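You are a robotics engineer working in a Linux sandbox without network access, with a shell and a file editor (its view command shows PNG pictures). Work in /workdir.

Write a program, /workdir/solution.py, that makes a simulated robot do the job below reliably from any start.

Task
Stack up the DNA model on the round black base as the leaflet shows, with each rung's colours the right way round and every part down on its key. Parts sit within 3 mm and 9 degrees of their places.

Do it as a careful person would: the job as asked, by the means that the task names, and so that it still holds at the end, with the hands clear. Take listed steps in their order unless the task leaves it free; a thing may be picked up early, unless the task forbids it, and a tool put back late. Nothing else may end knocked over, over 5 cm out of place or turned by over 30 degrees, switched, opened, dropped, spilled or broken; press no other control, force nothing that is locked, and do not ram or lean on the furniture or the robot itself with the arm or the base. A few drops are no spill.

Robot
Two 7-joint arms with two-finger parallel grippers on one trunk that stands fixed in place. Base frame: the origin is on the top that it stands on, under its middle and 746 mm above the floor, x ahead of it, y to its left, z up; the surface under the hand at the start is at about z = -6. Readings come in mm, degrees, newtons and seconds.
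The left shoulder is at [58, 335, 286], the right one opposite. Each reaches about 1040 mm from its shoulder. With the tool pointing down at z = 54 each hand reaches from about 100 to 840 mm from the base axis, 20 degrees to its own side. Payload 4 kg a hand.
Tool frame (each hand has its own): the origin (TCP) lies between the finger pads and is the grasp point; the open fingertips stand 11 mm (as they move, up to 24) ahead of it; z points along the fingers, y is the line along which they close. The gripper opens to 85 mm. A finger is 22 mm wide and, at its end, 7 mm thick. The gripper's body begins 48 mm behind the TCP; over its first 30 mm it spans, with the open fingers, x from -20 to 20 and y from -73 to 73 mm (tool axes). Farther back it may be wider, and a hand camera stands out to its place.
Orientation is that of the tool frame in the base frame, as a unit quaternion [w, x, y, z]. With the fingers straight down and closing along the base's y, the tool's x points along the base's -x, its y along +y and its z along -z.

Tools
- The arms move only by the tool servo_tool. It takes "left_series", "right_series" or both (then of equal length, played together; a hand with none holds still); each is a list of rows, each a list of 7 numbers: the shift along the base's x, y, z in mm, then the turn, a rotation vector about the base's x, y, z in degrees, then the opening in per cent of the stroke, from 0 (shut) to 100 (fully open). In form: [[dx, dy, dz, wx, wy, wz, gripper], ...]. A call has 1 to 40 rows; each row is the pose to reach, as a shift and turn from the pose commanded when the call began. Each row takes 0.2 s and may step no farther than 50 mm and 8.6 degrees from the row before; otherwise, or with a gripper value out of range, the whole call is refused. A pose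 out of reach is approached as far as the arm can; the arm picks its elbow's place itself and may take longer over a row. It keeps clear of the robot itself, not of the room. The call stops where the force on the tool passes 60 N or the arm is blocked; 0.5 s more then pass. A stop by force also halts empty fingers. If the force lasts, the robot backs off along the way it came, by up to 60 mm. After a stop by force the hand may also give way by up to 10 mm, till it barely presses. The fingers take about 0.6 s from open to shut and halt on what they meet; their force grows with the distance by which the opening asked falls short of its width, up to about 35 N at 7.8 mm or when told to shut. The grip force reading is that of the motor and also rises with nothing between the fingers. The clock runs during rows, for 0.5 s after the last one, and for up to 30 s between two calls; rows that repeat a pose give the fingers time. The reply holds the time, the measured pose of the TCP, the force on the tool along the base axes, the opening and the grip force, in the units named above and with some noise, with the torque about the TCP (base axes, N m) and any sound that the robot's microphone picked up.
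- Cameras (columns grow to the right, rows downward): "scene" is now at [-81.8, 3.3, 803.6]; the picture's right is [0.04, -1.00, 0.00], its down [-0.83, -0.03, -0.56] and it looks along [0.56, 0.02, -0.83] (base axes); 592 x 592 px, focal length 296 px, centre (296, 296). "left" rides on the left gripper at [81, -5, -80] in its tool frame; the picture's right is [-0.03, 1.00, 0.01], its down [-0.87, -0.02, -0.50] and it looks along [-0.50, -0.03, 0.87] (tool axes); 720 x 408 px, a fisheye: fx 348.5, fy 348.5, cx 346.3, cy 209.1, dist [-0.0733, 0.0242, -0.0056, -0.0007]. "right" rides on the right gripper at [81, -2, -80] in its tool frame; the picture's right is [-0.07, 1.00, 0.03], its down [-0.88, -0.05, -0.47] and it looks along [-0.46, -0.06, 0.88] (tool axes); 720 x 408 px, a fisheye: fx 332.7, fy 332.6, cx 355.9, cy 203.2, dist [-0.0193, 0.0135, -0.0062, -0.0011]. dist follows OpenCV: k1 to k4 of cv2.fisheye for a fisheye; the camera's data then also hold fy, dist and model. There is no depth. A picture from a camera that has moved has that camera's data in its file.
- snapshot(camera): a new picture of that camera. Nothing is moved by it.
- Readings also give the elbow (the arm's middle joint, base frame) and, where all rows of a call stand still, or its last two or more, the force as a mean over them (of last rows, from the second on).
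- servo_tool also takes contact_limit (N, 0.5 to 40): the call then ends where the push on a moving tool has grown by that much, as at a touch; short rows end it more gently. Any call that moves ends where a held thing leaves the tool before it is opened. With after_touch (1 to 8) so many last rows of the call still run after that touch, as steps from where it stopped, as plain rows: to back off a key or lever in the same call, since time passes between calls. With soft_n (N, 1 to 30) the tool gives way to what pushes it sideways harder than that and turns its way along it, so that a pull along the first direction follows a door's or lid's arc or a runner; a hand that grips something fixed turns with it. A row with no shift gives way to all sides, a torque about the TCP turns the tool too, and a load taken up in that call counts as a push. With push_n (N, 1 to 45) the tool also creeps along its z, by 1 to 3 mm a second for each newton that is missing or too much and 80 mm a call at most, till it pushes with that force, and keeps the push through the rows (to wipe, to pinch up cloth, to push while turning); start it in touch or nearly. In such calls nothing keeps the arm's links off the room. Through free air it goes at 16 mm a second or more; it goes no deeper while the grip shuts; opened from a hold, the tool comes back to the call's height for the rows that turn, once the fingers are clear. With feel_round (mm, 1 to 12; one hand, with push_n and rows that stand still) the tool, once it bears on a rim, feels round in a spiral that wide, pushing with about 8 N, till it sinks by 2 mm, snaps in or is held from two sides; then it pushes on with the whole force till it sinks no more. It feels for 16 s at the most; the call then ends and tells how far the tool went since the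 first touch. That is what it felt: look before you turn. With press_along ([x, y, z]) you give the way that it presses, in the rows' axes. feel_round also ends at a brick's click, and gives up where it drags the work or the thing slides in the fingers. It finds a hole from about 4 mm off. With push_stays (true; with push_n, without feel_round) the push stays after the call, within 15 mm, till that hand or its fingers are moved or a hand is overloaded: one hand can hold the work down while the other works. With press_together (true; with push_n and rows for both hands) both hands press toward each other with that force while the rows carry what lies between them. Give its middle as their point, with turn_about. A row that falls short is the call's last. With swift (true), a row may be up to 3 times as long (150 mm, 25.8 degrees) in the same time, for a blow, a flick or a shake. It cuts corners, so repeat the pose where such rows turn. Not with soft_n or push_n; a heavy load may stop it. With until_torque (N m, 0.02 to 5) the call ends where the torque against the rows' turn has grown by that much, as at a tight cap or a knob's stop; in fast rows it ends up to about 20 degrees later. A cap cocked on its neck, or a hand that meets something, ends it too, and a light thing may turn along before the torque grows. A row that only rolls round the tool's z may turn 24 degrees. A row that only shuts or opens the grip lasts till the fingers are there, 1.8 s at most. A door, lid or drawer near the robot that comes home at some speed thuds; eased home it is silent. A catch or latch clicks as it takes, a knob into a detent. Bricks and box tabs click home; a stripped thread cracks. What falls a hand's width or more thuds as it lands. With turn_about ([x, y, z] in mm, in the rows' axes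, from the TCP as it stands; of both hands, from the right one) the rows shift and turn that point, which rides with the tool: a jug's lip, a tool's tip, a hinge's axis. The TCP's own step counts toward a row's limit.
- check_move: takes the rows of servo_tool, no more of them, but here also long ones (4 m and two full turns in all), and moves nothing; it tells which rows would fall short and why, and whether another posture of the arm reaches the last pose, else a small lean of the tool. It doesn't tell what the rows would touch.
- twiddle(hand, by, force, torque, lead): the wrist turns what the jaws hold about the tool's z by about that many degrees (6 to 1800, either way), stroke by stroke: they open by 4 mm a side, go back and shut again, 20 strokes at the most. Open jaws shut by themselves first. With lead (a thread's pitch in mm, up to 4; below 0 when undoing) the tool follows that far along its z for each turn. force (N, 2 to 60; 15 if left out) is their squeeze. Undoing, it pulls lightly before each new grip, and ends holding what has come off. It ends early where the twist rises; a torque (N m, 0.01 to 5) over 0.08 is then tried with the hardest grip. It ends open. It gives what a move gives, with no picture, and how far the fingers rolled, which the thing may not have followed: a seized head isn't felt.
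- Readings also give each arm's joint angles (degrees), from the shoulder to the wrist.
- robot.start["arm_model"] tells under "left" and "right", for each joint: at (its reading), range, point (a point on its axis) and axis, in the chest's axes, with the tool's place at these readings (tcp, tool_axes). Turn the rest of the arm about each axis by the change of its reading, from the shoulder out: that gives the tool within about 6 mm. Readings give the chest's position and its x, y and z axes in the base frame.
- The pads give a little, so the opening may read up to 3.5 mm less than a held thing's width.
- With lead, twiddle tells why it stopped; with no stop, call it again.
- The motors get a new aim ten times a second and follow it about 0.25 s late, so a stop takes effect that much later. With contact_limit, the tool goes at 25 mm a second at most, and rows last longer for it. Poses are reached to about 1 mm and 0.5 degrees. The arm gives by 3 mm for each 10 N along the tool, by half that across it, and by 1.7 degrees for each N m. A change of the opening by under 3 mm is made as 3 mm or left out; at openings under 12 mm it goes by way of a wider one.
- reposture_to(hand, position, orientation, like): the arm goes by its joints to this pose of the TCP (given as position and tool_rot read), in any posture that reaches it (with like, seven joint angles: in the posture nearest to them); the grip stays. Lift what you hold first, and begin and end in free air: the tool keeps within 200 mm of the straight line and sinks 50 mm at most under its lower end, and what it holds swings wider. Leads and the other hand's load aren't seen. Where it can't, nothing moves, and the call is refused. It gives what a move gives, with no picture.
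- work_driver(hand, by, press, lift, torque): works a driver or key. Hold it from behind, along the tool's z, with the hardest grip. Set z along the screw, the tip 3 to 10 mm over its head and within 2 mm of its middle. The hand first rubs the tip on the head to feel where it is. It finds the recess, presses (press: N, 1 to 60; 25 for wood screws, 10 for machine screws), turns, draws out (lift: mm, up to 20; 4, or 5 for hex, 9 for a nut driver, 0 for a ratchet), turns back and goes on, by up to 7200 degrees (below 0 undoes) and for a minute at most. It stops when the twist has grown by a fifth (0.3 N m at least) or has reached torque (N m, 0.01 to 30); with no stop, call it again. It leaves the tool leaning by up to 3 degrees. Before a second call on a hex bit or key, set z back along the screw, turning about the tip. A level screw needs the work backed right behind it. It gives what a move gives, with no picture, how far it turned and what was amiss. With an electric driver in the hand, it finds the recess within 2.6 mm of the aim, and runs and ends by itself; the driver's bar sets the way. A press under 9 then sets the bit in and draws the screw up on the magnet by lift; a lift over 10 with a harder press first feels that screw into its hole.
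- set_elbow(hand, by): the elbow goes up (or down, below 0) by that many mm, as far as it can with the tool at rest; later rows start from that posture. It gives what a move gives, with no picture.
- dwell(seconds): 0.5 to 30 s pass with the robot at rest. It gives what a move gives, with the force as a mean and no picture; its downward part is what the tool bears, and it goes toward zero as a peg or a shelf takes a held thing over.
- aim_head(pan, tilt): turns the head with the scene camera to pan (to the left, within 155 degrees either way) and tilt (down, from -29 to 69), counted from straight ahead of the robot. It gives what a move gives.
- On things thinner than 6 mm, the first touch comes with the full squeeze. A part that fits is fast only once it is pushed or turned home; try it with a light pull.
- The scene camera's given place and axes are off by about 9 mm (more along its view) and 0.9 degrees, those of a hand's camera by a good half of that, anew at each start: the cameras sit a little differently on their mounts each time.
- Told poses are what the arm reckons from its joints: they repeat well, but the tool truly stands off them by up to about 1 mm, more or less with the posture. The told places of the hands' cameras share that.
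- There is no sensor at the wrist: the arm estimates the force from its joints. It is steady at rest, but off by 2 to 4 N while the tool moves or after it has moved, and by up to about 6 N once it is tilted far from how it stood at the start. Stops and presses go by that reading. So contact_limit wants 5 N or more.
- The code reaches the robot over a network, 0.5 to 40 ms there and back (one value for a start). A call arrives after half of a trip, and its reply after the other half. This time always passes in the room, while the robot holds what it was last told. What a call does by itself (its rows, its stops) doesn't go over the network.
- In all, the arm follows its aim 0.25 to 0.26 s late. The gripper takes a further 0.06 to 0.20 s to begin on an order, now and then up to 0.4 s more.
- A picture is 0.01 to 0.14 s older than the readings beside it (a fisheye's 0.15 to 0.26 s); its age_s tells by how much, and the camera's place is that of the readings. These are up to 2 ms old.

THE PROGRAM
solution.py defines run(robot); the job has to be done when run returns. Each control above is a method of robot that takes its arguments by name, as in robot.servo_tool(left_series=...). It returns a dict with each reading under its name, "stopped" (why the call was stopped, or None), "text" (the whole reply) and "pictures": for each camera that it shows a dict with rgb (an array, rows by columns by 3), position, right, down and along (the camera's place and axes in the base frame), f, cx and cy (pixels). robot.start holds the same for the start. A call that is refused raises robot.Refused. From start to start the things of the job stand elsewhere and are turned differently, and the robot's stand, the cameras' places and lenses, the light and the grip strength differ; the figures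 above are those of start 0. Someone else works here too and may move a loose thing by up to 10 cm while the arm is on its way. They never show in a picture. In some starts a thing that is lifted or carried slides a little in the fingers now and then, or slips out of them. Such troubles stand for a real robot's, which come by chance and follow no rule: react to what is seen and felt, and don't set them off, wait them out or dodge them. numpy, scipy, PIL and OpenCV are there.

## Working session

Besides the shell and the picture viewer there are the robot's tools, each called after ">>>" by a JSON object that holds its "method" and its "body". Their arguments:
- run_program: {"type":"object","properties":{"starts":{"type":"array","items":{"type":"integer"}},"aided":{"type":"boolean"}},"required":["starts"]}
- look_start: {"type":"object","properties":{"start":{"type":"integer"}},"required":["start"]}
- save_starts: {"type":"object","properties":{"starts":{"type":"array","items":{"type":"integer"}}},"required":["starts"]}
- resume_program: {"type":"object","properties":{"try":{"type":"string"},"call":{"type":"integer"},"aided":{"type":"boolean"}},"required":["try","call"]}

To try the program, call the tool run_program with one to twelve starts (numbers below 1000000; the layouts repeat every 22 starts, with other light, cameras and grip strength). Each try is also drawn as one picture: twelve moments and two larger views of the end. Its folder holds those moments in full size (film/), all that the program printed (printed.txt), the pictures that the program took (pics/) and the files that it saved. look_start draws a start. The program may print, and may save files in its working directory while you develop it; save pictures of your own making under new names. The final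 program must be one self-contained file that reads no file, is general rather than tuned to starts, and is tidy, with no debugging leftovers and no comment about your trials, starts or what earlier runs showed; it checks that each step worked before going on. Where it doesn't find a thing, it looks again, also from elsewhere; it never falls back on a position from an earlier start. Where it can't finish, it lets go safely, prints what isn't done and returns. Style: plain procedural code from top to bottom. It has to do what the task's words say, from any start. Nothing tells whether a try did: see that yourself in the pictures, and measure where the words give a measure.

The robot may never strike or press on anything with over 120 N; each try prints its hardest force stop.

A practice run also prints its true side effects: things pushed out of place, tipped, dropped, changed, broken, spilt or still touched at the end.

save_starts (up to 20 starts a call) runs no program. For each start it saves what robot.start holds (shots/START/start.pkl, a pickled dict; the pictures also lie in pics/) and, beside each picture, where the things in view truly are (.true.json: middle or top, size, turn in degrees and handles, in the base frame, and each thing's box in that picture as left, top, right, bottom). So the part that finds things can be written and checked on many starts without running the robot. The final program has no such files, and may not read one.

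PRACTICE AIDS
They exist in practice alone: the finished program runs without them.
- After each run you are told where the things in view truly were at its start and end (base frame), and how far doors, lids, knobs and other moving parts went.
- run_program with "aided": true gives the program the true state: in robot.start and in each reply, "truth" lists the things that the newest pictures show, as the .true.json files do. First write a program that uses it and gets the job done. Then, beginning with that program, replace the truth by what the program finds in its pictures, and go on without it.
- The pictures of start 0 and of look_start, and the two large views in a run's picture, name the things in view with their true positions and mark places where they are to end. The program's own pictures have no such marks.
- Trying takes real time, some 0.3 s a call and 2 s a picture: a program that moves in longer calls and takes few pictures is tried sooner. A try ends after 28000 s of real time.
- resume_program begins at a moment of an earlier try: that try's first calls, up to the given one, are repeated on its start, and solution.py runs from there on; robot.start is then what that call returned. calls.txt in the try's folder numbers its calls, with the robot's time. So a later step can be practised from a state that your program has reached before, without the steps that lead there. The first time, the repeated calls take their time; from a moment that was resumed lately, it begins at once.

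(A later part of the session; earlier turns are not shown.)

```bash
cd /workdir && wc -l src/* && cat build.sh && cat odd.py
```

```text
   70 src/a_head.py
  200 src/b_geom.py
  336 src/c_vision.py
  294 src/d_motion.py
  239 src/e_survey.py
  194 src/f_plan.py
  345 src/g_task.py
 1678 total
#!/bin/bash
# build.sh [dev file ...] | build.sh final
cd /workdir
if [ "$1" = final ]; then cat src/[a-z]_*.py | grep -v '#DBG$' > solution.py; else cat src/[a-z]_*.py "$@" dev/log.py > solution.py; fi
python3 -c "import ast;ast.parse(open('solution.py').read())" && wc -l solution.py
import sys,re
for d in sys.argv[1:]:
    out=[]; prev=''; last=None
    for l in open(d+'/out.txt'):
        w=l.split()
        if len(w)<2: continue
        k=w[1]; t=re.sub(r'\s+',' ',l.strip()).replace('[ ','[').replace(' ]',']')
        if k=='LEVEL':
            lev='L'+w[2]+w[3][0]; continue
        if k in('check','elbow','mount','sheet','touch','The','reposture') or k=='servo_tool' and 'leant' not in l: continue
        if k=='inspect' and prev and not prev.startswith('sits'): out.append('(after %s)'%prev[:70])
        prev=t.split(' ',1)[1]
        if k=='plan' and w[3]=='True' or k=='loose' and float(w[-1])>.65 or k=='grip' and w[-1]=='None' or k in('base','top') and float(w[-1])>.5 or k=='lower' and '(0, 0, 4)' in l or k=='hand' or k=='sits' and (float(w[-1])>.62 or last=='inspect' and float(w[-1])<.4) or k=='survey' and w[2]=='0' and w[-1]=='False' or k=='laid': last=k; prev=prev if k in('hand','loose','grip') else ''; hand=t if k=='hand' else ''; continue
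        last=k; prev=''
        if k=='inspect': t='insp'+w[-1]
        if k=='plan': t='%s D%s%s/%s'%(w[0],'K'*(w[4]=='True'),w[5],w[7])
        if k=='lower': t='v'+w[7]
        if k=='SLIPPED': t=lev+' '+hand+' SLIPPED'
        out.append(t[:100])
    print(d.split('/')[-1],' | '.join(out))
```

```bash
cd /workdir && cat src/a_head* src/b_geom* src/c_vision*
```

```text
"""Stacks the DNA model on its base in the order that the leaflet shows.

The head camera finds the base and the leaflet. Each hand then calibrates its camera on the base,
one hand reads the leaflet, and both survey the parts. Every part is measured close up, taken by
its hub, measured again in the fingers and lowered onto the key by touch; its seat is checked by
depth and by sight before the next one is fetched. Units are mm, degrees and newtons.
"""
from contextlib import suppress
from itertools import product

import cv2
import numpy as np
from scipy.optimize import least_squares
from scipy.spatial.transform import Rotation

HANDS = ("left", "right")
UP = np.array([0.0, 0.0, 1.0])

# The kit at nominal size; its true scale is measured on the base.
BASE_RADIUS, BASE_RIM, BASE_TOP, POST_TOP = 65.0, 15.2, 18.6, 29.8
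LABEL = ((-35.1, -47.1), (35.1, -47.1), (35.1, -32.9), (-35.1, -32.9))
HUB_RADIUS, HUB_HEIGHT, HUB_BEVEL = 12.5, 10.0, 0.2
KEY_LENGTH, KEY_WIDTH, KEY_HEIGHT = 18.0, 7.0, 6.2
RUNG_REACH, RUNG_HEIGHT = 58.5, 21.0
TWIST = 36.0
BOARD_HEIGHT = 8.0

# Hue, its spread and the least saturation of each colour.
COLOURS = {"red": (355, 16, 0.4), "green": (125, 38, 0.28), "blue": (217, 20, 0.42),
           "yellow": (50, 13, 0.42), "purple": (268, 24, 0.25), "wood": (32, 15, 0.2)}
PARTNER = {"red": "green", "green": "red", "yellow": "blue", "blue": "yellow"}
# A rung is named after the colour of the arm along its x axis.
RUNGS = ("green", "blue")

# The leaflet's print, measured from the middle of its foot: the pictured bases (middle, half
# axes, darkness), and in each step the new rung's two arms, the one that leads the helix first.
SHEET_WIDTH, SHEET_HEIGHT, SHEET_SLOPE, SHEET_DEPTH = 420.0, 298.0, 60.0, 195.0
SHEET_DISCS = ((-151.5, 215.5, 36.6, 30.0, 1.0), (-51.3, 213.6, 34.9, 28.7, 0.5), (49.4, 208.2, 28.2, 22.8, 0.5),
               (150.4, 204.8, 23.9, 19.1, 0.5), (-151.5, 115.9, 22.0, 17.9, 0.5), (-50.9, 115.6, 21.8, 17.8, 0.5),
               (49.9, 116.2, 22.6, 18.3, 0.5), (150.9, 113.5, 19.3, 15.6, 0.5), (-153.8, 25.5, 17.1, 14.4, 0.5),
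               (-26.0, 29.8, 23.4, 18.6, 1.0), (125.7, 44.8, 34.4, 34.1, 0.8))
SHEET_ARMS = (((-36.3, 231.1), (-66.8, 240.1)), ((62.3, 233.7), (36.6, 228.9)), ((158.6, 236.4), (143.6, 223.1)),
              ((-151.0, 151.2), (-152.5, 132.7)), ((-57.9, 153.4), (-44.7, 139.4)), ((39.4, 154.7), (59.7, 148.7)),
              ((141.7, 145.4), (159.5, 148.9)), ((-159.1, 54.6), (-148.1, 64.3)))

# The arms, and a hand as balls in its tool frame (x, y, z, radius), the fingertips first.
SHOULDER = {"left": np.array([58.0, 335.0, 286.0]), "right": np.array([58.0, -335.0, 286.0])}
OTHER = {"left": "right", "right": "left"}
WRIST_TO_TCP, NEAREST_WRIST, FARTHEST_WRIST, WRIST_TO_OTHER_ARM = 310.0, 251.0, 712.0, 150.0
HAND_BALLS = np.array([(0, 24, 10, 14), (0, -24, 10, 14), (0, 32, -18, 20), (0, -32, -18, 20),
                       (0, 42, -42, 23), (0, -42, -42, 23), (0, 44, -68, 25), (0, -44, -68, 25),
                       (0, 0, -100, 46), (0, 0, -160, 48), (0, 0, -230, 48), (0, 0, -310, 55),
                       (90, 0, -95, 32), (58, 25, -160, 30), (58, -25, -160, 30), (-58, 0, -135, 32)], float)
# A finger as boxes (least and greatest corner), measured from the inner edge of its tip.
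FINGER_BOXES = (((-11, 0, -12), (11, 8, 0)), ((-11.5, 0, -37), (11.5, 14, -8)), ((-19, 0, -72), (19, 42, -37)))
STROKE, FINGER_ROOM = 85.0, 4.5
# The robot's mast and the arms' feet (x, y, radius), and how far aside of the work a hand and an elbow may go.
PILLARS = np.array([(35.0, 0.0, 55.0), (60.0, 330.0, 52.0), (60.0, -330.0, 52.0)])
HAND_ROOM, ELBOW_ROOM = 520.0, 460.0
# The part of the table that is searched: least and greatest x and y.
TABLE_AREA = ((70.0, -560.0), (640.0, 660.0))
# How far each coordinate may be off in the fit of a part that lies flat, or that slides in the fingers.
LYING_FLAT, SLIDING_DOWN = (3, 3, 0.02, 0.02, 0.02, 10), (0.12, 0.12, 5, 0.02, 0.02, 10)
# Where to try for the key (toward the camera, to its side) with how much twist, and the twist's course.
SEARCH = ((0, 0, 4), (-1.2, 0, 5), (1.2, 0, 5), (0, 1.2, 7), (0, -1.2, 7))
WIGGLE = (0, 0.35, 0.7, 1, 0.6, 0.2, -0.2, -0.6, -1, -0.6, -0.2, 0.3, 0)
# How often a level is attempted before the job is given up.
MOST_ATTEMPTS = 10
# How far a seated part may be eased toward its true place.
PLAY = (0.8, 0.8, 0, 0, 0, 2.5)


# ---------------------------------------------------------------- frames and cameras

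def turn(axis, degrees):
    """Rotation matrix about the x, y or z axis."""
    c, s = np.cos(np.radians(degrees)), np.sin(np.radians(degrees))
    if axis == "x":
        return np.array([[1, 0, 0], [0, c, -s], [0, s, c]])
    if axis == "y":
        return np.array([[c, 0, s], [0, 1, 0], [-s, 0, c]])
    return np.array([[c, -s, 0], [s, c, 0], [0, 0, 1]])


def frame(position=(0, 0, 0), rotation=None):
    pose = np.eye(4)
    pose[:3, 3] = position
    if rotation is not None:
        pose[:3, :3] = rotation
    return pose


def inverse(pose):
    return frame(-pose[:3, :3].T @ pose[:3, 3], pose[:3, :3].T)


def apply(pose, points):
    return np.asarray(points, float) @ pose[:3, :3].T + pose[:3, 3]


def shifted(pose, by):
    return frame(pose[:3, 3] + by, pose[:3, :3])


def nudged(pose, change):
    """The pose shifted (mm) and turned (degrees) about its own origin, in the outer axes."""
    spin = cv2.Rodrigues(np.radians(np.asarray(change[3:6], float)))[0]
    return frame(pose[:3, 3] + change[:3], spin @ pose[:3, :3])


def difference(pose, origin):
    """The change that nudges origin to pose."""
    spin = Rotation.from_matrix(pose[:3, :3] @ origin[:3, :3].T).as_rotvec(degrees=True)
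    return np.r_[pose[:3, 3] - origin[:3, 3], spin]


def wrap(degrees, period=360.0):
    return (degrees + period / 2) % period - period / 2


def heading(vector):
    return float(np.degrees(np.arctan2(vector[1], vector[0])))


def yaw_of(pose):
    return heading(pose[:3, 0])


def tilt_of(pose):
    return float(np.degrees(np.arccos(np.clip(pose[2, 2], -1, 1))))


def upright(position, yaw):
    return frame(position, turn("z", yaw))


def levelled(pose, within):
    """The pose set upright, unless it is tilted by more than within."""
    return upright(pose[:3, 3], yaw_of(pose)) if tilt_of(pose) < within else pose


def apart(first, second):
    """The level distance between two poses."""
    return float(np.linalg.norm(first[:2, 3] - second[:2, 3]))


def tool_axes(yaw, lean=0.0):
    """Fingers down, the camera toward yaw, the wrist leaning that way by lean."""
    return turn("z", yaw) @ turn("y", lean) @ np.diag([1.0, -1.0, -1.0])


def camera_frame(picture):
    axes = np.column_stack([picture["right"], picture["down"], picture["along"]])
    return frame(picture["position"], Rotation.from_matrix(axes).as_matrix())


def balanced(rgb):
    """The picture as floats, with the colour cast taken out of its greys."""
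    image = rgb.astype(np.float32) / 255
    some = image[::4, ::4].reshape(-1, 3)
    some = some[(some.min(1) > 0.15) & (some.max(1) < 0.97)]
    tint = np.log(some) - np.log(some).mean(1, keepdims=True)
    cast = np.zeros(3)
    for radius in (0.22, 0.18, 0.14, 0.1, 0.08):
        near = np.linalg.norm(tint - cast, axis=1) < radius
        if near.sum() > 200:
            cast = np.median(tint[near], axis=0)
    return image * np.exp(-cast).astype(np.float32)


def make_view(picture, pose=None, tool=None, opening=None):
    """A picture with its lens, its camera's pose and, for a hand, where the fingers are."""
    return {"image": cv2.GaussianBlur(balanced(picture["rgb"]), (0, 0), 0.7),
            "pose": camera_frame(picture) if pose is None else pose,
            "focal": np.array([picture["f"], picture.get("fy", picture["f"])]),
            "centre": np.array([picture["cx"], picture["cy"]]) - 0.5,
            "dist": picture.get("dist"), "tool": tool, "opening": opening, "screens": np.zeros((0, 4))}


def screened(view, balls):
    """The view, knowing that these balls (rows of x, y, z, radius) hide what lies behind them."""
    return dict(view, screens=np.vstack([view["screens"], balls]))


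def project(view, points):
    """Pixels of points of the base frame; what lies behind the camera lands far outside."""
    local = (np.asarray(points, float) - view["pose"][:3, 3]) @ view["pose"][:3, :3]
    off = np.maximum(np.hypot(local[..., 0], local[..., 1]), 1e-9)
    angle = np.arctan2(off, local[..., 2])
    if view["dist"] is None:
        radius = np.tan(np.minimum(angle, 1.5))
    else:
        k, square = view["dist"], angle ** 2
        radius = angle * (1 + square * (k[0] + square * (k[1] + square * (k[2] + square * k[3]))))
        radius = np.where(angle < 1.2, radius, 10 * angle)
    return view["centre"] + view["focal"] * local[..., :2] * (radius / off)[..., None]


def sample(image, pixels):
    """The image at an array of pixels with two leading axes."""
    pixels = pixels.astype(np.float32)
    return cv2.remap(image, pixels[..., 0], pixels[..., 1], cv2.INTER_LINEAR,
                     borderMode=cv2.BORDER_REPLICATE)


def crosses_box(eye, points, low, high):
    """Which of the lines from the eye to the points pass through the box."""
    span = points - eye
    span = np.where(np.abs(span) < 1e-9, 1e-9, span)
    first, second = (np.asarray(low) - eye) / span, (np.asarray(high) - eye) / span
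    enter, leave = np.minimum(first, second).max(-1), np.maximum(first, second).min(-1)
    return (enter < leave) & (enter < 1) & (leave > 0)


def in_sight(view, points):
    """Which points fall inside the picture and are neither screened nor behind the camera's own hand."""
    points = np.asarray(points, float)
    pixels = project(view, points)
    size = np.array(view["image"].shape[1::-1])
    seen = ((pixels > 3) & (pixels < size - 4)).all(-1)
    if view["tool"] is None:
        return seen
    seen &= np.linalg.norm((pixels - view["centre"]) / view["focal"], axis=-1) < 0.98
    rays, middles = points - view["pose"][:3, 3], view["screens"][:, :3] - view["pose"][:3, 3]
    lengths = np.linalg.norm(rays, axis=-1, keepdims=True)
    along = rays @ middles.T / lengths
    seen &= ~((along < lengths) & ((middles ** 2).sum(1) - along ** 2 < view["screens"][:, 3] ** 2)).any(-1)
    to_tool = inverse(view["tool"])
    eye, local = apply(to_tool, view["pose"][:3, 3]), apply(to_tool, points)
    half, tip = view["opening"] / 2, fingertip(view["opening"])
    for side in np.array([[1, 1, 1], [1, -1, 1]]):
        seen &= ~crosses_box(eye * side, local * side, (-12, half - 0.7, -20), (12, half + 14, tip + 1))
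        seen &= ~crosses_box(eye * side, local * side, (-19, half - 0.7, -60), (19, half + 36, tip - 37))
    return seen & ~crosses_box(eye, local, (-22, -75, -90), (22, 75, -46))


def fingertip(opening):
    """How far the fingertips stand ahead of the TCP at this opening."""
    return float(np.interp(opening, (0, 25, 41, 60, 85), (24.2, 23.8, 22.4, 19.0, 11.0)))


def hue_sat_val(image):
    return cv2.split(cv2.cvtColor(np.ascontiguousarray(image, np.float32), cv2.COLOR_RGB2HSV))


def colour_masks(image):
    hue, sat, val = hue_sat_val(image)
    return {name: (np.abs(wrap(hue - middle)) < spread) & (sat > least) & (val > 0.12)
            for name, (middle, spread, least) in COLOURS.items()}


def plan_view(view, low, high, height, pitch):
    """The picture laid on a level plane: the image, the point of each pixel, and which are seen."""
    x, y = np.meshgrid(np.arange(low[0], high[0], pitch), np.arange(low[1], high[1], pitch), indexing="ij")
    points = np.dstack([x, y, np.full(x.shape, float(height))])
    return sample(view["image"], project(view, points)), points, in_sight(view, points)


def blobs(mask, points, least, most):
    """The points of each connected patch whose area (mm2) lies between least and most."""
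    cell = np.linalg.norm(points[1, 0] - points[0, 0]) ** 2
    count, labels, stats, _ = cv2.connectedComponentsWithStats(mask.astype(np.uint8))
    return [points[labels == k] for k in range(1, count) if least < stats[k, 4] * cell < most]


def long_axis(points):
    """Direction of a level patch, with its length and width as a rectangle."""
    spread, axes = np.linalg.eigh(np.cov(points[:, :2].T))
    width, length = np.sqrt(12 * np.maximum(spread, 0))
    return np.r_[axes[:, 1], 0], length, width


# ---------------------------------------------------------------- fitting shapes to edges

def oval_edge(middle, radii, count, first=0.0, last=360.0):
    """Points and tangents along a level ellipse."""
    angle = np.radians(first + (last - first) * (np.arange(count) + 0.5) / count)
    a, b = np.broadcast_to(radii, 2)
    points = np.asarray(middle, float) + np.c_[a * np.cos(angle), b * np.sin(angle), 0 * angle]
    return np.c_[points, -a * np.sin(angle), b * np.cos(angle), 0 * angle]


def line_edge(start, end, count):
    start, end = np.asarray(start, float), np.asarray(end, float)
    points = start + (end - start) * np.linspace(0.1, 0.9, count)[:, None]
    return np.c_[points, np.tile(end - start, (count, 1))]


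def ball_edge(middle, radius, eye):
    toward = (eye - middle) / np.linalg.norm(eye - middle)
    first = np.cross(toward, (1, 0.1, 0))
    first /= np.linalg.norm(first)
    axes = np.array([first, np.cross(toward, first), toward])
    ring = oval_edge((0, 0, 0), radius, 18)
    return np.c_[middle + ring[:, :3] @ axes, ring[:, 3:] @ axes]


def polygon_edge(corners, height, counts):
    return np.vstack([line_edge((*corners[k], height), (*corners[(k + 1) % 4], height), counts[k % 2])
                      for k in range(4)])


def unhidden(edge, eye, boxes, yaw=0.0):
    """The edge without what lies behind these boxes, which stand turned by yaw."""
    axes = turn("z", yaw)
    for low, high in boxes:
        edge = edge[~crosses_box(eye @ axes, edge[:, :3] @ axes, low, high)]
    return edge


def hub_edge(top, key_yaw, eye):
    half = np.array([KEY_LENGTH / 2 + 0.4, KEY_WIDTH / 2 + 0.4, 0])
    key = (top * UP - half, (top + KEY_HEIGHT) * UP + half)
    return unhidden(oval_edge((0, 0, top - HUB_BEVEL), HUB_RADIUS - HUB_BEVEL, 48), eye, [key], key_yaw)


def rung_half_edge(eye):
    """The outline of the arm along +x, with its two balls."""
    hub, arm = ((-12, -11, 0), (12, 11, 12)), ((12, -7, 1), (48.5, 7, 9.3))
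    ball, rod = ((43, 9, 9.5), (56, 21.5, 21)), ((47, 3, 5), (54, 10, 13))
    sides = []
    for y in (-6.6, 6.6):
        z = 1.8 if eye[1] * np.sign(y) > 6.6 else 9.1
        sides.append(line_edge((13, y, z), (48, y, z), 12))
    purple = ball_edge(np.array([49.5, 15.3, 15.2]), 5.7, eye)
    black = ball_edge(np.array([52.1, 0, 4.6]), 6.1, eye)
    return np.vstack([unhidden(np.vstack(sides), eye, [hub, ball, rod]),
                      unhidden(black[black[:, 0] > 49.5], eye, [hub, arm, ball, rod]),
                      unhidden(purple, eye, [((46, 19, 16), (51, 24.5, 21))])])


def outline(kind, eye):
    """The edges of a thing as seen from the eye, in its own frame: rows of point and tangent."""
    if kind == "leaflet":
        half = SHEET_WIDTH / 2
        edges = [polygon_edge(((-half, 0), (half, 0), (half, SHEET_HEIGHT), (-half, SHEET_HEIGHT)), 0, (24, 24))]
        edges += [oval_edge((x, y, 0), (a, b), 20, 150, 390) for x, y, a, b, _ in SHEET_DISCS]
    elif kind == "base":
        edges = [oval_edge((0, 0, BASE_RIM), BASE_RADIUS - 0.2, 80), polygon_edge(LABEL, BASE_TOP, (18, 6)),
                 oval_edge((40, 0, BASE_TOP), 5, 20), hub_edge(POST_TOP, 0, eye)]
    elif kind == "spacer":
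        edges = [hub_edge(HUB_HEIGHT, 0, eye)]
        away = np.hypot(eye[0], eye[1])
        if away > 3 * HUB_RADIUS:
            front, spread = heading(eye), np.degrees(np.arccos(HUB_RADIUS / away))
            edges.append(oval_edge((0, 0, HUB_BEVEL), HUB_RADIUS - HUB_BEVEL, 14, front - spread, front + spread))
            for side in (-spread, spread):
                foot = turn("z", front + side)[:, 0] * HUB_RADIUS
                edges.append(line_edge(foot, foot + HUB_HEIGHT * UP, 3))
    else:
        mirror = np.array([-1, -1, 1])
        edges = [hub_edge(HUB_HEIGHT, TWIST, eye), rung_half_edge(eye),
                 rung_half_edge(eye * mirror) * np.tile(mirror, 2)]
    return np.vstack(edges)


def match_edges(kind, view, pose, scale, reach):
    """Looks across each model edge for the picture's edge within reach (pixels).

    Gives the model points, the pixels found, the edge normals and a weight for each.
    """
    edge = outline(kind, apply(inverse(pose), view["pose"][:3, 3]) / scale)
    local = edge[:, :3] * scale
    points = apply(pose, local)
    pixels = project(view, points)
    along = project(view, points + 0.01 * edge[:, 3:] @ pose[:3, :3].T) - pixels
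    along /= np.linalg.norm(along, axis=1, keepdims=True) + 1e-12
    normal = along[:, ::-1] * (1, -1)
    steps = np.arange(-reach - 1, reach + 1.01, 0.5)
    line = pixels[:, None] + normal[:, None] * steps[None, :, None]
    profile = sum(sample(view["image"], line + k * along[:, None]) for k in (-1, 0, 1)) / 3
    slope = np.linalg.norm(profile[:, 2:] - profile[:, :-2], axis=2)
    peak = (slope[:, 1:-1] >= slope[:, 2:]) & (slope[:, 1:-1] > slope[:, :-2])
    steps = steps[2:-2]
    merit = slope[:, 1:-1] * peak * np.exp(-0.5 * (steps / reach) ** 2)
    row, best = np.arange(len(merit)), merit.argmax(1)
    before, at, after = slope[row, best], slope[row, best + 1], slope[row, best + 2]
    offset = steps[best] + peak[row, best] * 0.25 * (before - after) / np.minimum(before - 2 * at + after, -1e-6)
    weight = np.clip(merit[row, best] / 0.04, 0, 1) ** 2
    seen = in_sight(view, points)
    return local[seen], (pixels + normal * offset[:, None])[seen], normal[seen], weight[seen]


def edge_errors(views, matches, pose, grow=1.0):
    return np.concatenate([((project(view, apply(pose, local * grow)) - found) * normal).sum(1)
                           for view, (local, found, normal, _) in zip(views, matches)])


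def fit(kind, views, guess, scale, slack, reaches=(7, 5, 3, 2, 1.5)):
    """Fits a thing's outline to the views; slack tells how far each coordinate may be off the guess.

    Gives the pose and, of the worst view, the share of the outline that lies on an edge.
    """
    pose, firmness = guess, 1 / np.asarray(slack, float) ** 2
    for reach in reaches:
        matches = [match_edges(kind, view, pose, scale, reach) for view in views]
        weight = np.concatenate([match[3] for match in matches])
        if weight.sum() < 6:
            return guess, 0.0
        error = edge_errors(views, matches, pose)
        slopes = np.array([edge_errors(views, matches, nudged(pose, 0.01 * axis)) - error
                           for axis in np.eye(6)]).T / 0.01
        change, trust = np.zeros(6), weight
        for _ in range(6):
            change = -np.linalg.solve(slopes.T @ (slopes * trust[:, None]) + np.diag(firmness),
                                      slopes.T @ (trust * error) + firmness * difference(pose, guess))
            trust = weight / (1 + ((error + slopes @ change) / (0.45 * reach)) ** 2) ** 2
        pose = nudged(pose, change)
    shares = [np.sum((np.abs(edge_errors([view], [match], pose)) < 1) * np.sqrt(match[3])) / max(len(match[3]), 25)
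              for view, match in zip(views, matches)]
    return pose, float(min(shares))


def key_direction(views, pose, scale):
    """The yaw of a spacer's key within the pose's frame, by its long edges."""
    span = np.arange(-13, 13.01, 0.33)
    along, across = np.meshgrid(np.arange(-7, 7.01, 0.5), span, indexing="ij")
    angles = np.arange(0, 180, 2.0)
    merit = np.zeros(len(angles))
    for view in views:
        eye = apply(inverse(pose), view["pose"][:3, 3]) / scale
        height = HUB_HEIGHT + KEY_HEIGHT / 2
        shade = np.log(view["image"].mean(2) + 0.08)
        for k, angle in enumerate(angles):
            local = np.dstack([along, across, np.full(along.shape, height)]) @ turn("z", angle).T
            on_hub = local + (local - eye) * (height - HUB_HEIGHT) / (eye[2] - height)
            inside = np.clip(HUB_RADIUS - 1 - np.hypot(on_hub[..., 0], on_hub[..., 1]), 0, 1)
            sideways = abs(eye @ turn("z", angle)[:, 1]) / (eye[2] - height)
            inside *= np.clip(KEY_WIDTH / 2 + sideways * KEY_HEIGHT / 2 + 2 - np.abs(across), 0, 1)
            patch = sample(shade, project(view, apply(pose, local * scale)))
            step = np.gradient(patch - cv2.GaussianBlur(patch, (0, 0), 4), axis=1)
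            merit[k] += np.sum(np.sum(np.tanh(step / 0.03) * inside, axis=0) ** 2)
    best = int(merit.argmax())
    off = wrap(angles - angles[best], 180)
    weight = np.maximum(merit - 0.85 * merit[best], 0) * (np.abs(off) < 12)
    return angles[best] + weight @ off / weight.sum()


# ---------------------------------------------------------------- finding things

def ring_score(shade, seen, radius, softness):
    """For each pixel, how well a circle of that radius (pixels) round it is brighter inside."""
    slope = np.gradient(cv2.GaussianBlur(shade, (0, 0), 1.0))
    size = np.hypot(*slope) + softness
    span = np.arange(-int(radius) - 4, int(radius) + 5)
    offsets = np.meshgrid(span, span, indexing="ij")
    away = np.hypot(*offsets) + 1e-6
    ring = np.exp(-0.5 * (away - radius) ** 2)
    ring /= ring.sum()
    return -sum(cv2.filter2D((part / size * seen).astype(np.float32), -1, ring * offset / away,
                             borderType=cv2.BORDER_CONSTANT) for part, offset in zip(slope, offsets))


def find_base(view, low, high, table, scales):
    """The dark disc with its yellow label: its pose, its scale and how clear it is."""
    pitch = 2.0
    image, points, seen = plan_view(view, low, high, table + BASE_RIM, pitch)
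    dark = -np.log(image.mean(2) + 0.05)
    scores = np.array([ring_score(dark, seen, BASE_RADIUS * scale / pitch, 0.03) for scale in scales])
    size, row, column = np.unravel_index(scores.argmax(), scores.shape)
    middle, scale = np.r_[points[row, column, :2], table], scales[size]
    label = np.array([(x, y, BASE_TOP) for x in np.linspace(-33, 33, 15) for y in (-45, -40, -35)]) * scale
    yaws = np.arange(0, 360, 1.5)
    spots = np.array([apply(upright(middle, yaw), label) for yaw in yaws])
    colour = sample(view["image"], project(view, spots))
    yellow = (colour[..., :2].min(-1) - 0.75 * colour[..., 2]).mean(1)
    return upright(middle, yaws[yellow.argmax()]), scale, float(scores.max())


def sheet_pose(position, yaw):
    return frame(position, turn("z", yaw) @ turn("x", SHEET_SLOPE))


def find_leaflet(view, table, middle, spread, yaws):
    """The pose of the leaflet's face, by its pattern of dark discs on white, and how well it matches."""
    spots, shades = [], []
    for x, y, a, b, darkness in SHEET_DISCS:
        for dx, dy in ((-0.6, 0), (0.6, -0.2), (0.2, -0.65)):
            spots.append((x + dx * a, y + dy * b, 0))
            shades.append(-darkness)
        spots += [(x - a - 9, y, 0), (x + a + 9, y, 0), (x - a - 4, y - b + 4, 0), (x + a + 4, y - b + 4, 0)]
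        shades += [0, 0, 0, 0]
    shades = np.array(shades) - np.mean(shades)
    shades /= np.linalg.norm(shades)
    grey = view["image"].mean(2)
    best, match = sheet_pose((*middle[:2], table), yaws[0]), -1.0
    for pitch in (spread / 25, spread / 125):
        span = np.arange(-spread, spread + 0.1, pitch)
        places = np.array([(middle[0] + x, middle[1] + y, table) for x in span for y in span])
        for yaw in yaws:
            seen = sample(grey, project(view, places[:, None] + apply(sheet_pose((0, 0, 0), yaw), spots)))
            seen -= seen.mean(1, keepdims=True)
            scores = seen @ shades / (np.linalg.norm(seen, axis=1) + 0.1)
            if scores.max() > match:
                best, match = sheet_pose(places[scores.argmax()], yaw), float(scores.max())
        middle, spread, yaws = best[:3, 3], 2 * pitch, yaw_of(best) + np.arange(-4, 4.1, 1.0)
    return best, match


def leading_colour(view, pose, arms):
    """The colour of the first of a rung's two arms, which lie at these places, and how clear it is."""
    spots = apply(pose, [[(x + dx, y + dy, 0) for dx in (-1, 0, 1) for dy in (-1, 0, 1)] for x, y in arms])
    if not in_sight(view, spots).all():
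        return None, 0.0
    lead, other = np.log(sample(view["image"], project(view, spots)).mean(1) + 0.03)
    tint = lead - other - np.mean(lead - other)
    red, yellow = tint @ (0.77, -0.62, -0.15), tint @ (0.58, 0.21, -0.79)
    clarity = abs(abs(red) - abs(yellow)) / (np.linalg.norm(tint) + 0.15)
    if abs(red) > abs(yellow):
        return ("red" if red > 0 else "green"), clarity
    return ("yellow" if yellow > 0 else "blue"), clarity


def colours_right(kind, views, pose, scale):
    """Whether the views leave no doubt that a part in this pose is of that kind and that way round."""
    top = pose @ frame(0.9 * HUB_HEIGHT * scale * UP)
    votes = [leading_colour(view, top, ((x, 0), (-x, 0))) for view in views for x in (22, 30, 38)]
    if kind != "spacer" and min(c if k == kind else -c for k, c in votes) < 0: print("  COLOUR", kind, votes)  #DBG
    return kind == "spacer" or sum(clarity if colour == kind else -clarity for colour, clarity in votes) >= 0


def share_of(mask, points, places):
    """The share of these places at which the mask of a plan view is set."""
    pitch = points[1, 0, 0] - points[0, 0, 0]
    index = np.rint((np.asarray(places)[:, :2] - points[0, 0, :2]) / pitch).astype(int)
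    inside = ((index >= 0) & (index < mask.shape)).all(1)
    return mask[index[inside, 0], index[inside, 1]].sum() / len(index)


def spot_rungs(image, points, seen, scale):
    """Rungs in a plan view, as (kind, middle, yaw): a coloured bar, a white hub, the partner's bar."""
    masks = {name: mask & seen for name, mask in colour_masks(image).items()}
    pale = (hue_sat_val(image)[1] < 0.27) & seen
    hub = oval_edge((0, 0, 0), 6 * scale, 12)[:, :3]
    arm = np.array([(x, y, 0) for x in range(18, 44, 3) for y in (-4, 0, 4)]) * scale
    found = []
    for colour in ("blue", "red", "green"):
        solid = cv2.morphologyEx(masks[colour].astype(np.uint8), cv2.MORPH_CLOSE, np.ones((5, 5), np.uint8))
        solid = cv2.morphologyEx(solid, cv2.MORPH_OPEN, np.ones((3, 3), np.uint8))
        partners = points[masks[PARTNER[colour]]]
        for patch in blobs(solid, points, 200, 1100):
            axis, length, width = long_axis(patch)
            if not (22 < length < 56 and 7 < width < 28):
                continue
            near = patch.mean(0)
            for way in (axis, -axis):
                pose = upright(near + 30 * scale * way, heading(way))
                if (share_of(pale, points, apply(pose, hub)) < 0.7
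                        or share_of(masks[PARTNER[colour]], points, apply(pose, arm)) < 0.3):
                    continue
                local = np.abs(apply(inverse(pose), partners) / scale - (30, 0, 0))
                far = partners[(local[:, 0] < 20) & (local[:, 1] < 12)].mean(0)
                kind = colour if colour in RUNGS else PARTNER[colour]
                middle = (near + far) / 2
                if all(np.linalg.norm(middle - other[1]) > 12 for other in found):
                    found.append((kind, middle, heading(near - far) + (0 if kind == colour else 180)))
    return found


def spot_discs(image, points, seen, scale):
    """The middles of white discs of a hub's size in a plan view, leaving out those that bear arms."""
    pitch = points[1, 0, 0] - points[0, 0, 0]
    score = ring_score(np.log(image.min(2) + 0.1), seen, HUB_RADIUS * scale / pitch, 0.012 * pitch)
    peaks = (score == cv2.dilate(score, np.ones((13, 13), np.uint8))) & (score > 0.42) & seen
    masks = colour_masks(image)
    coloured = masks["red"] | masks["green"] | masks["blue"]
    pale = hue_sat_val(image)[1] < 0.27
    inner, outer = (oval_edge((0, 0, 0), radius * scale, 36)[:, :3] for radius in (7, 17))
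    return [middle for middle in points[peaks]
            if share_of(pale, points, middle + inner) > 0.7 and share_of(coloured, points, middle + outer) < 0.08]


def measure(kind, views, guess, scale, slack=(8, 8, 5, 8, 8, 10)):
    """Fits a part that may also lie tilted or higher than guessed. Gives its pose and share."""
    plain = fit(kind, views, guess, scale, slack)
    if plain[1] > 0.75:
        return plain
    top = frame(HUB_HEIGHT * scale * UP)
    tilt, tilted = 24 if kind == "spacer" else 10, []
    for way in range(0, 360, 60):
        lean = np.r_[0, 0, 0, tilt * turn("z", way)[:, 0]]
        start = nudged(upright((guess @ top)[:3, 3], yaw_of(guess)), lean) @ inverse(top)
        tilted.append(fit(kind, views, start, scale, slack, (5, 3, 2, 1.5)))
    best = max(tilted, key=lambda found: found[1])
    return best if best[1] > plain[1] + 0.05 else plain


def with_key(kind, views, pose, scale):
    """The pose, for a spacer turned onto its key."""
    if kind != "spacer":
        return pose
    return pose @ upright((0, 0, 0), wrap(key_direction(views, pose, scale), 180))


def spot_parts(view, low, high, foot, scale):
    """The parts that a view shows within an area at about this height, each roughly fitted."""
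    image, points, seen = plan_view(view, low, high, foot + HUB_HEIGHT * scale, 1.25)
    spots = spot_rungs(image, points, seen, scale)
    spots += [("spacer", middle, 0.0) for middle in spot_discs(image, points, seen, scale)
              if all(np.linalg.norm(middle - rung[1]) > 18 for rung in spots)]
    parts = []
    for kind, middle, yaw in spots:
        pose, share = fit(kind, [view], upright((*middle[:2], foot), yaw), scale, (8, 8, 1, 8, 8, 10), (5, 3, 2))
        if share > 0.62:
            parts.append({"kind": kind, "pose": pose, "share": share})
    return parts
```

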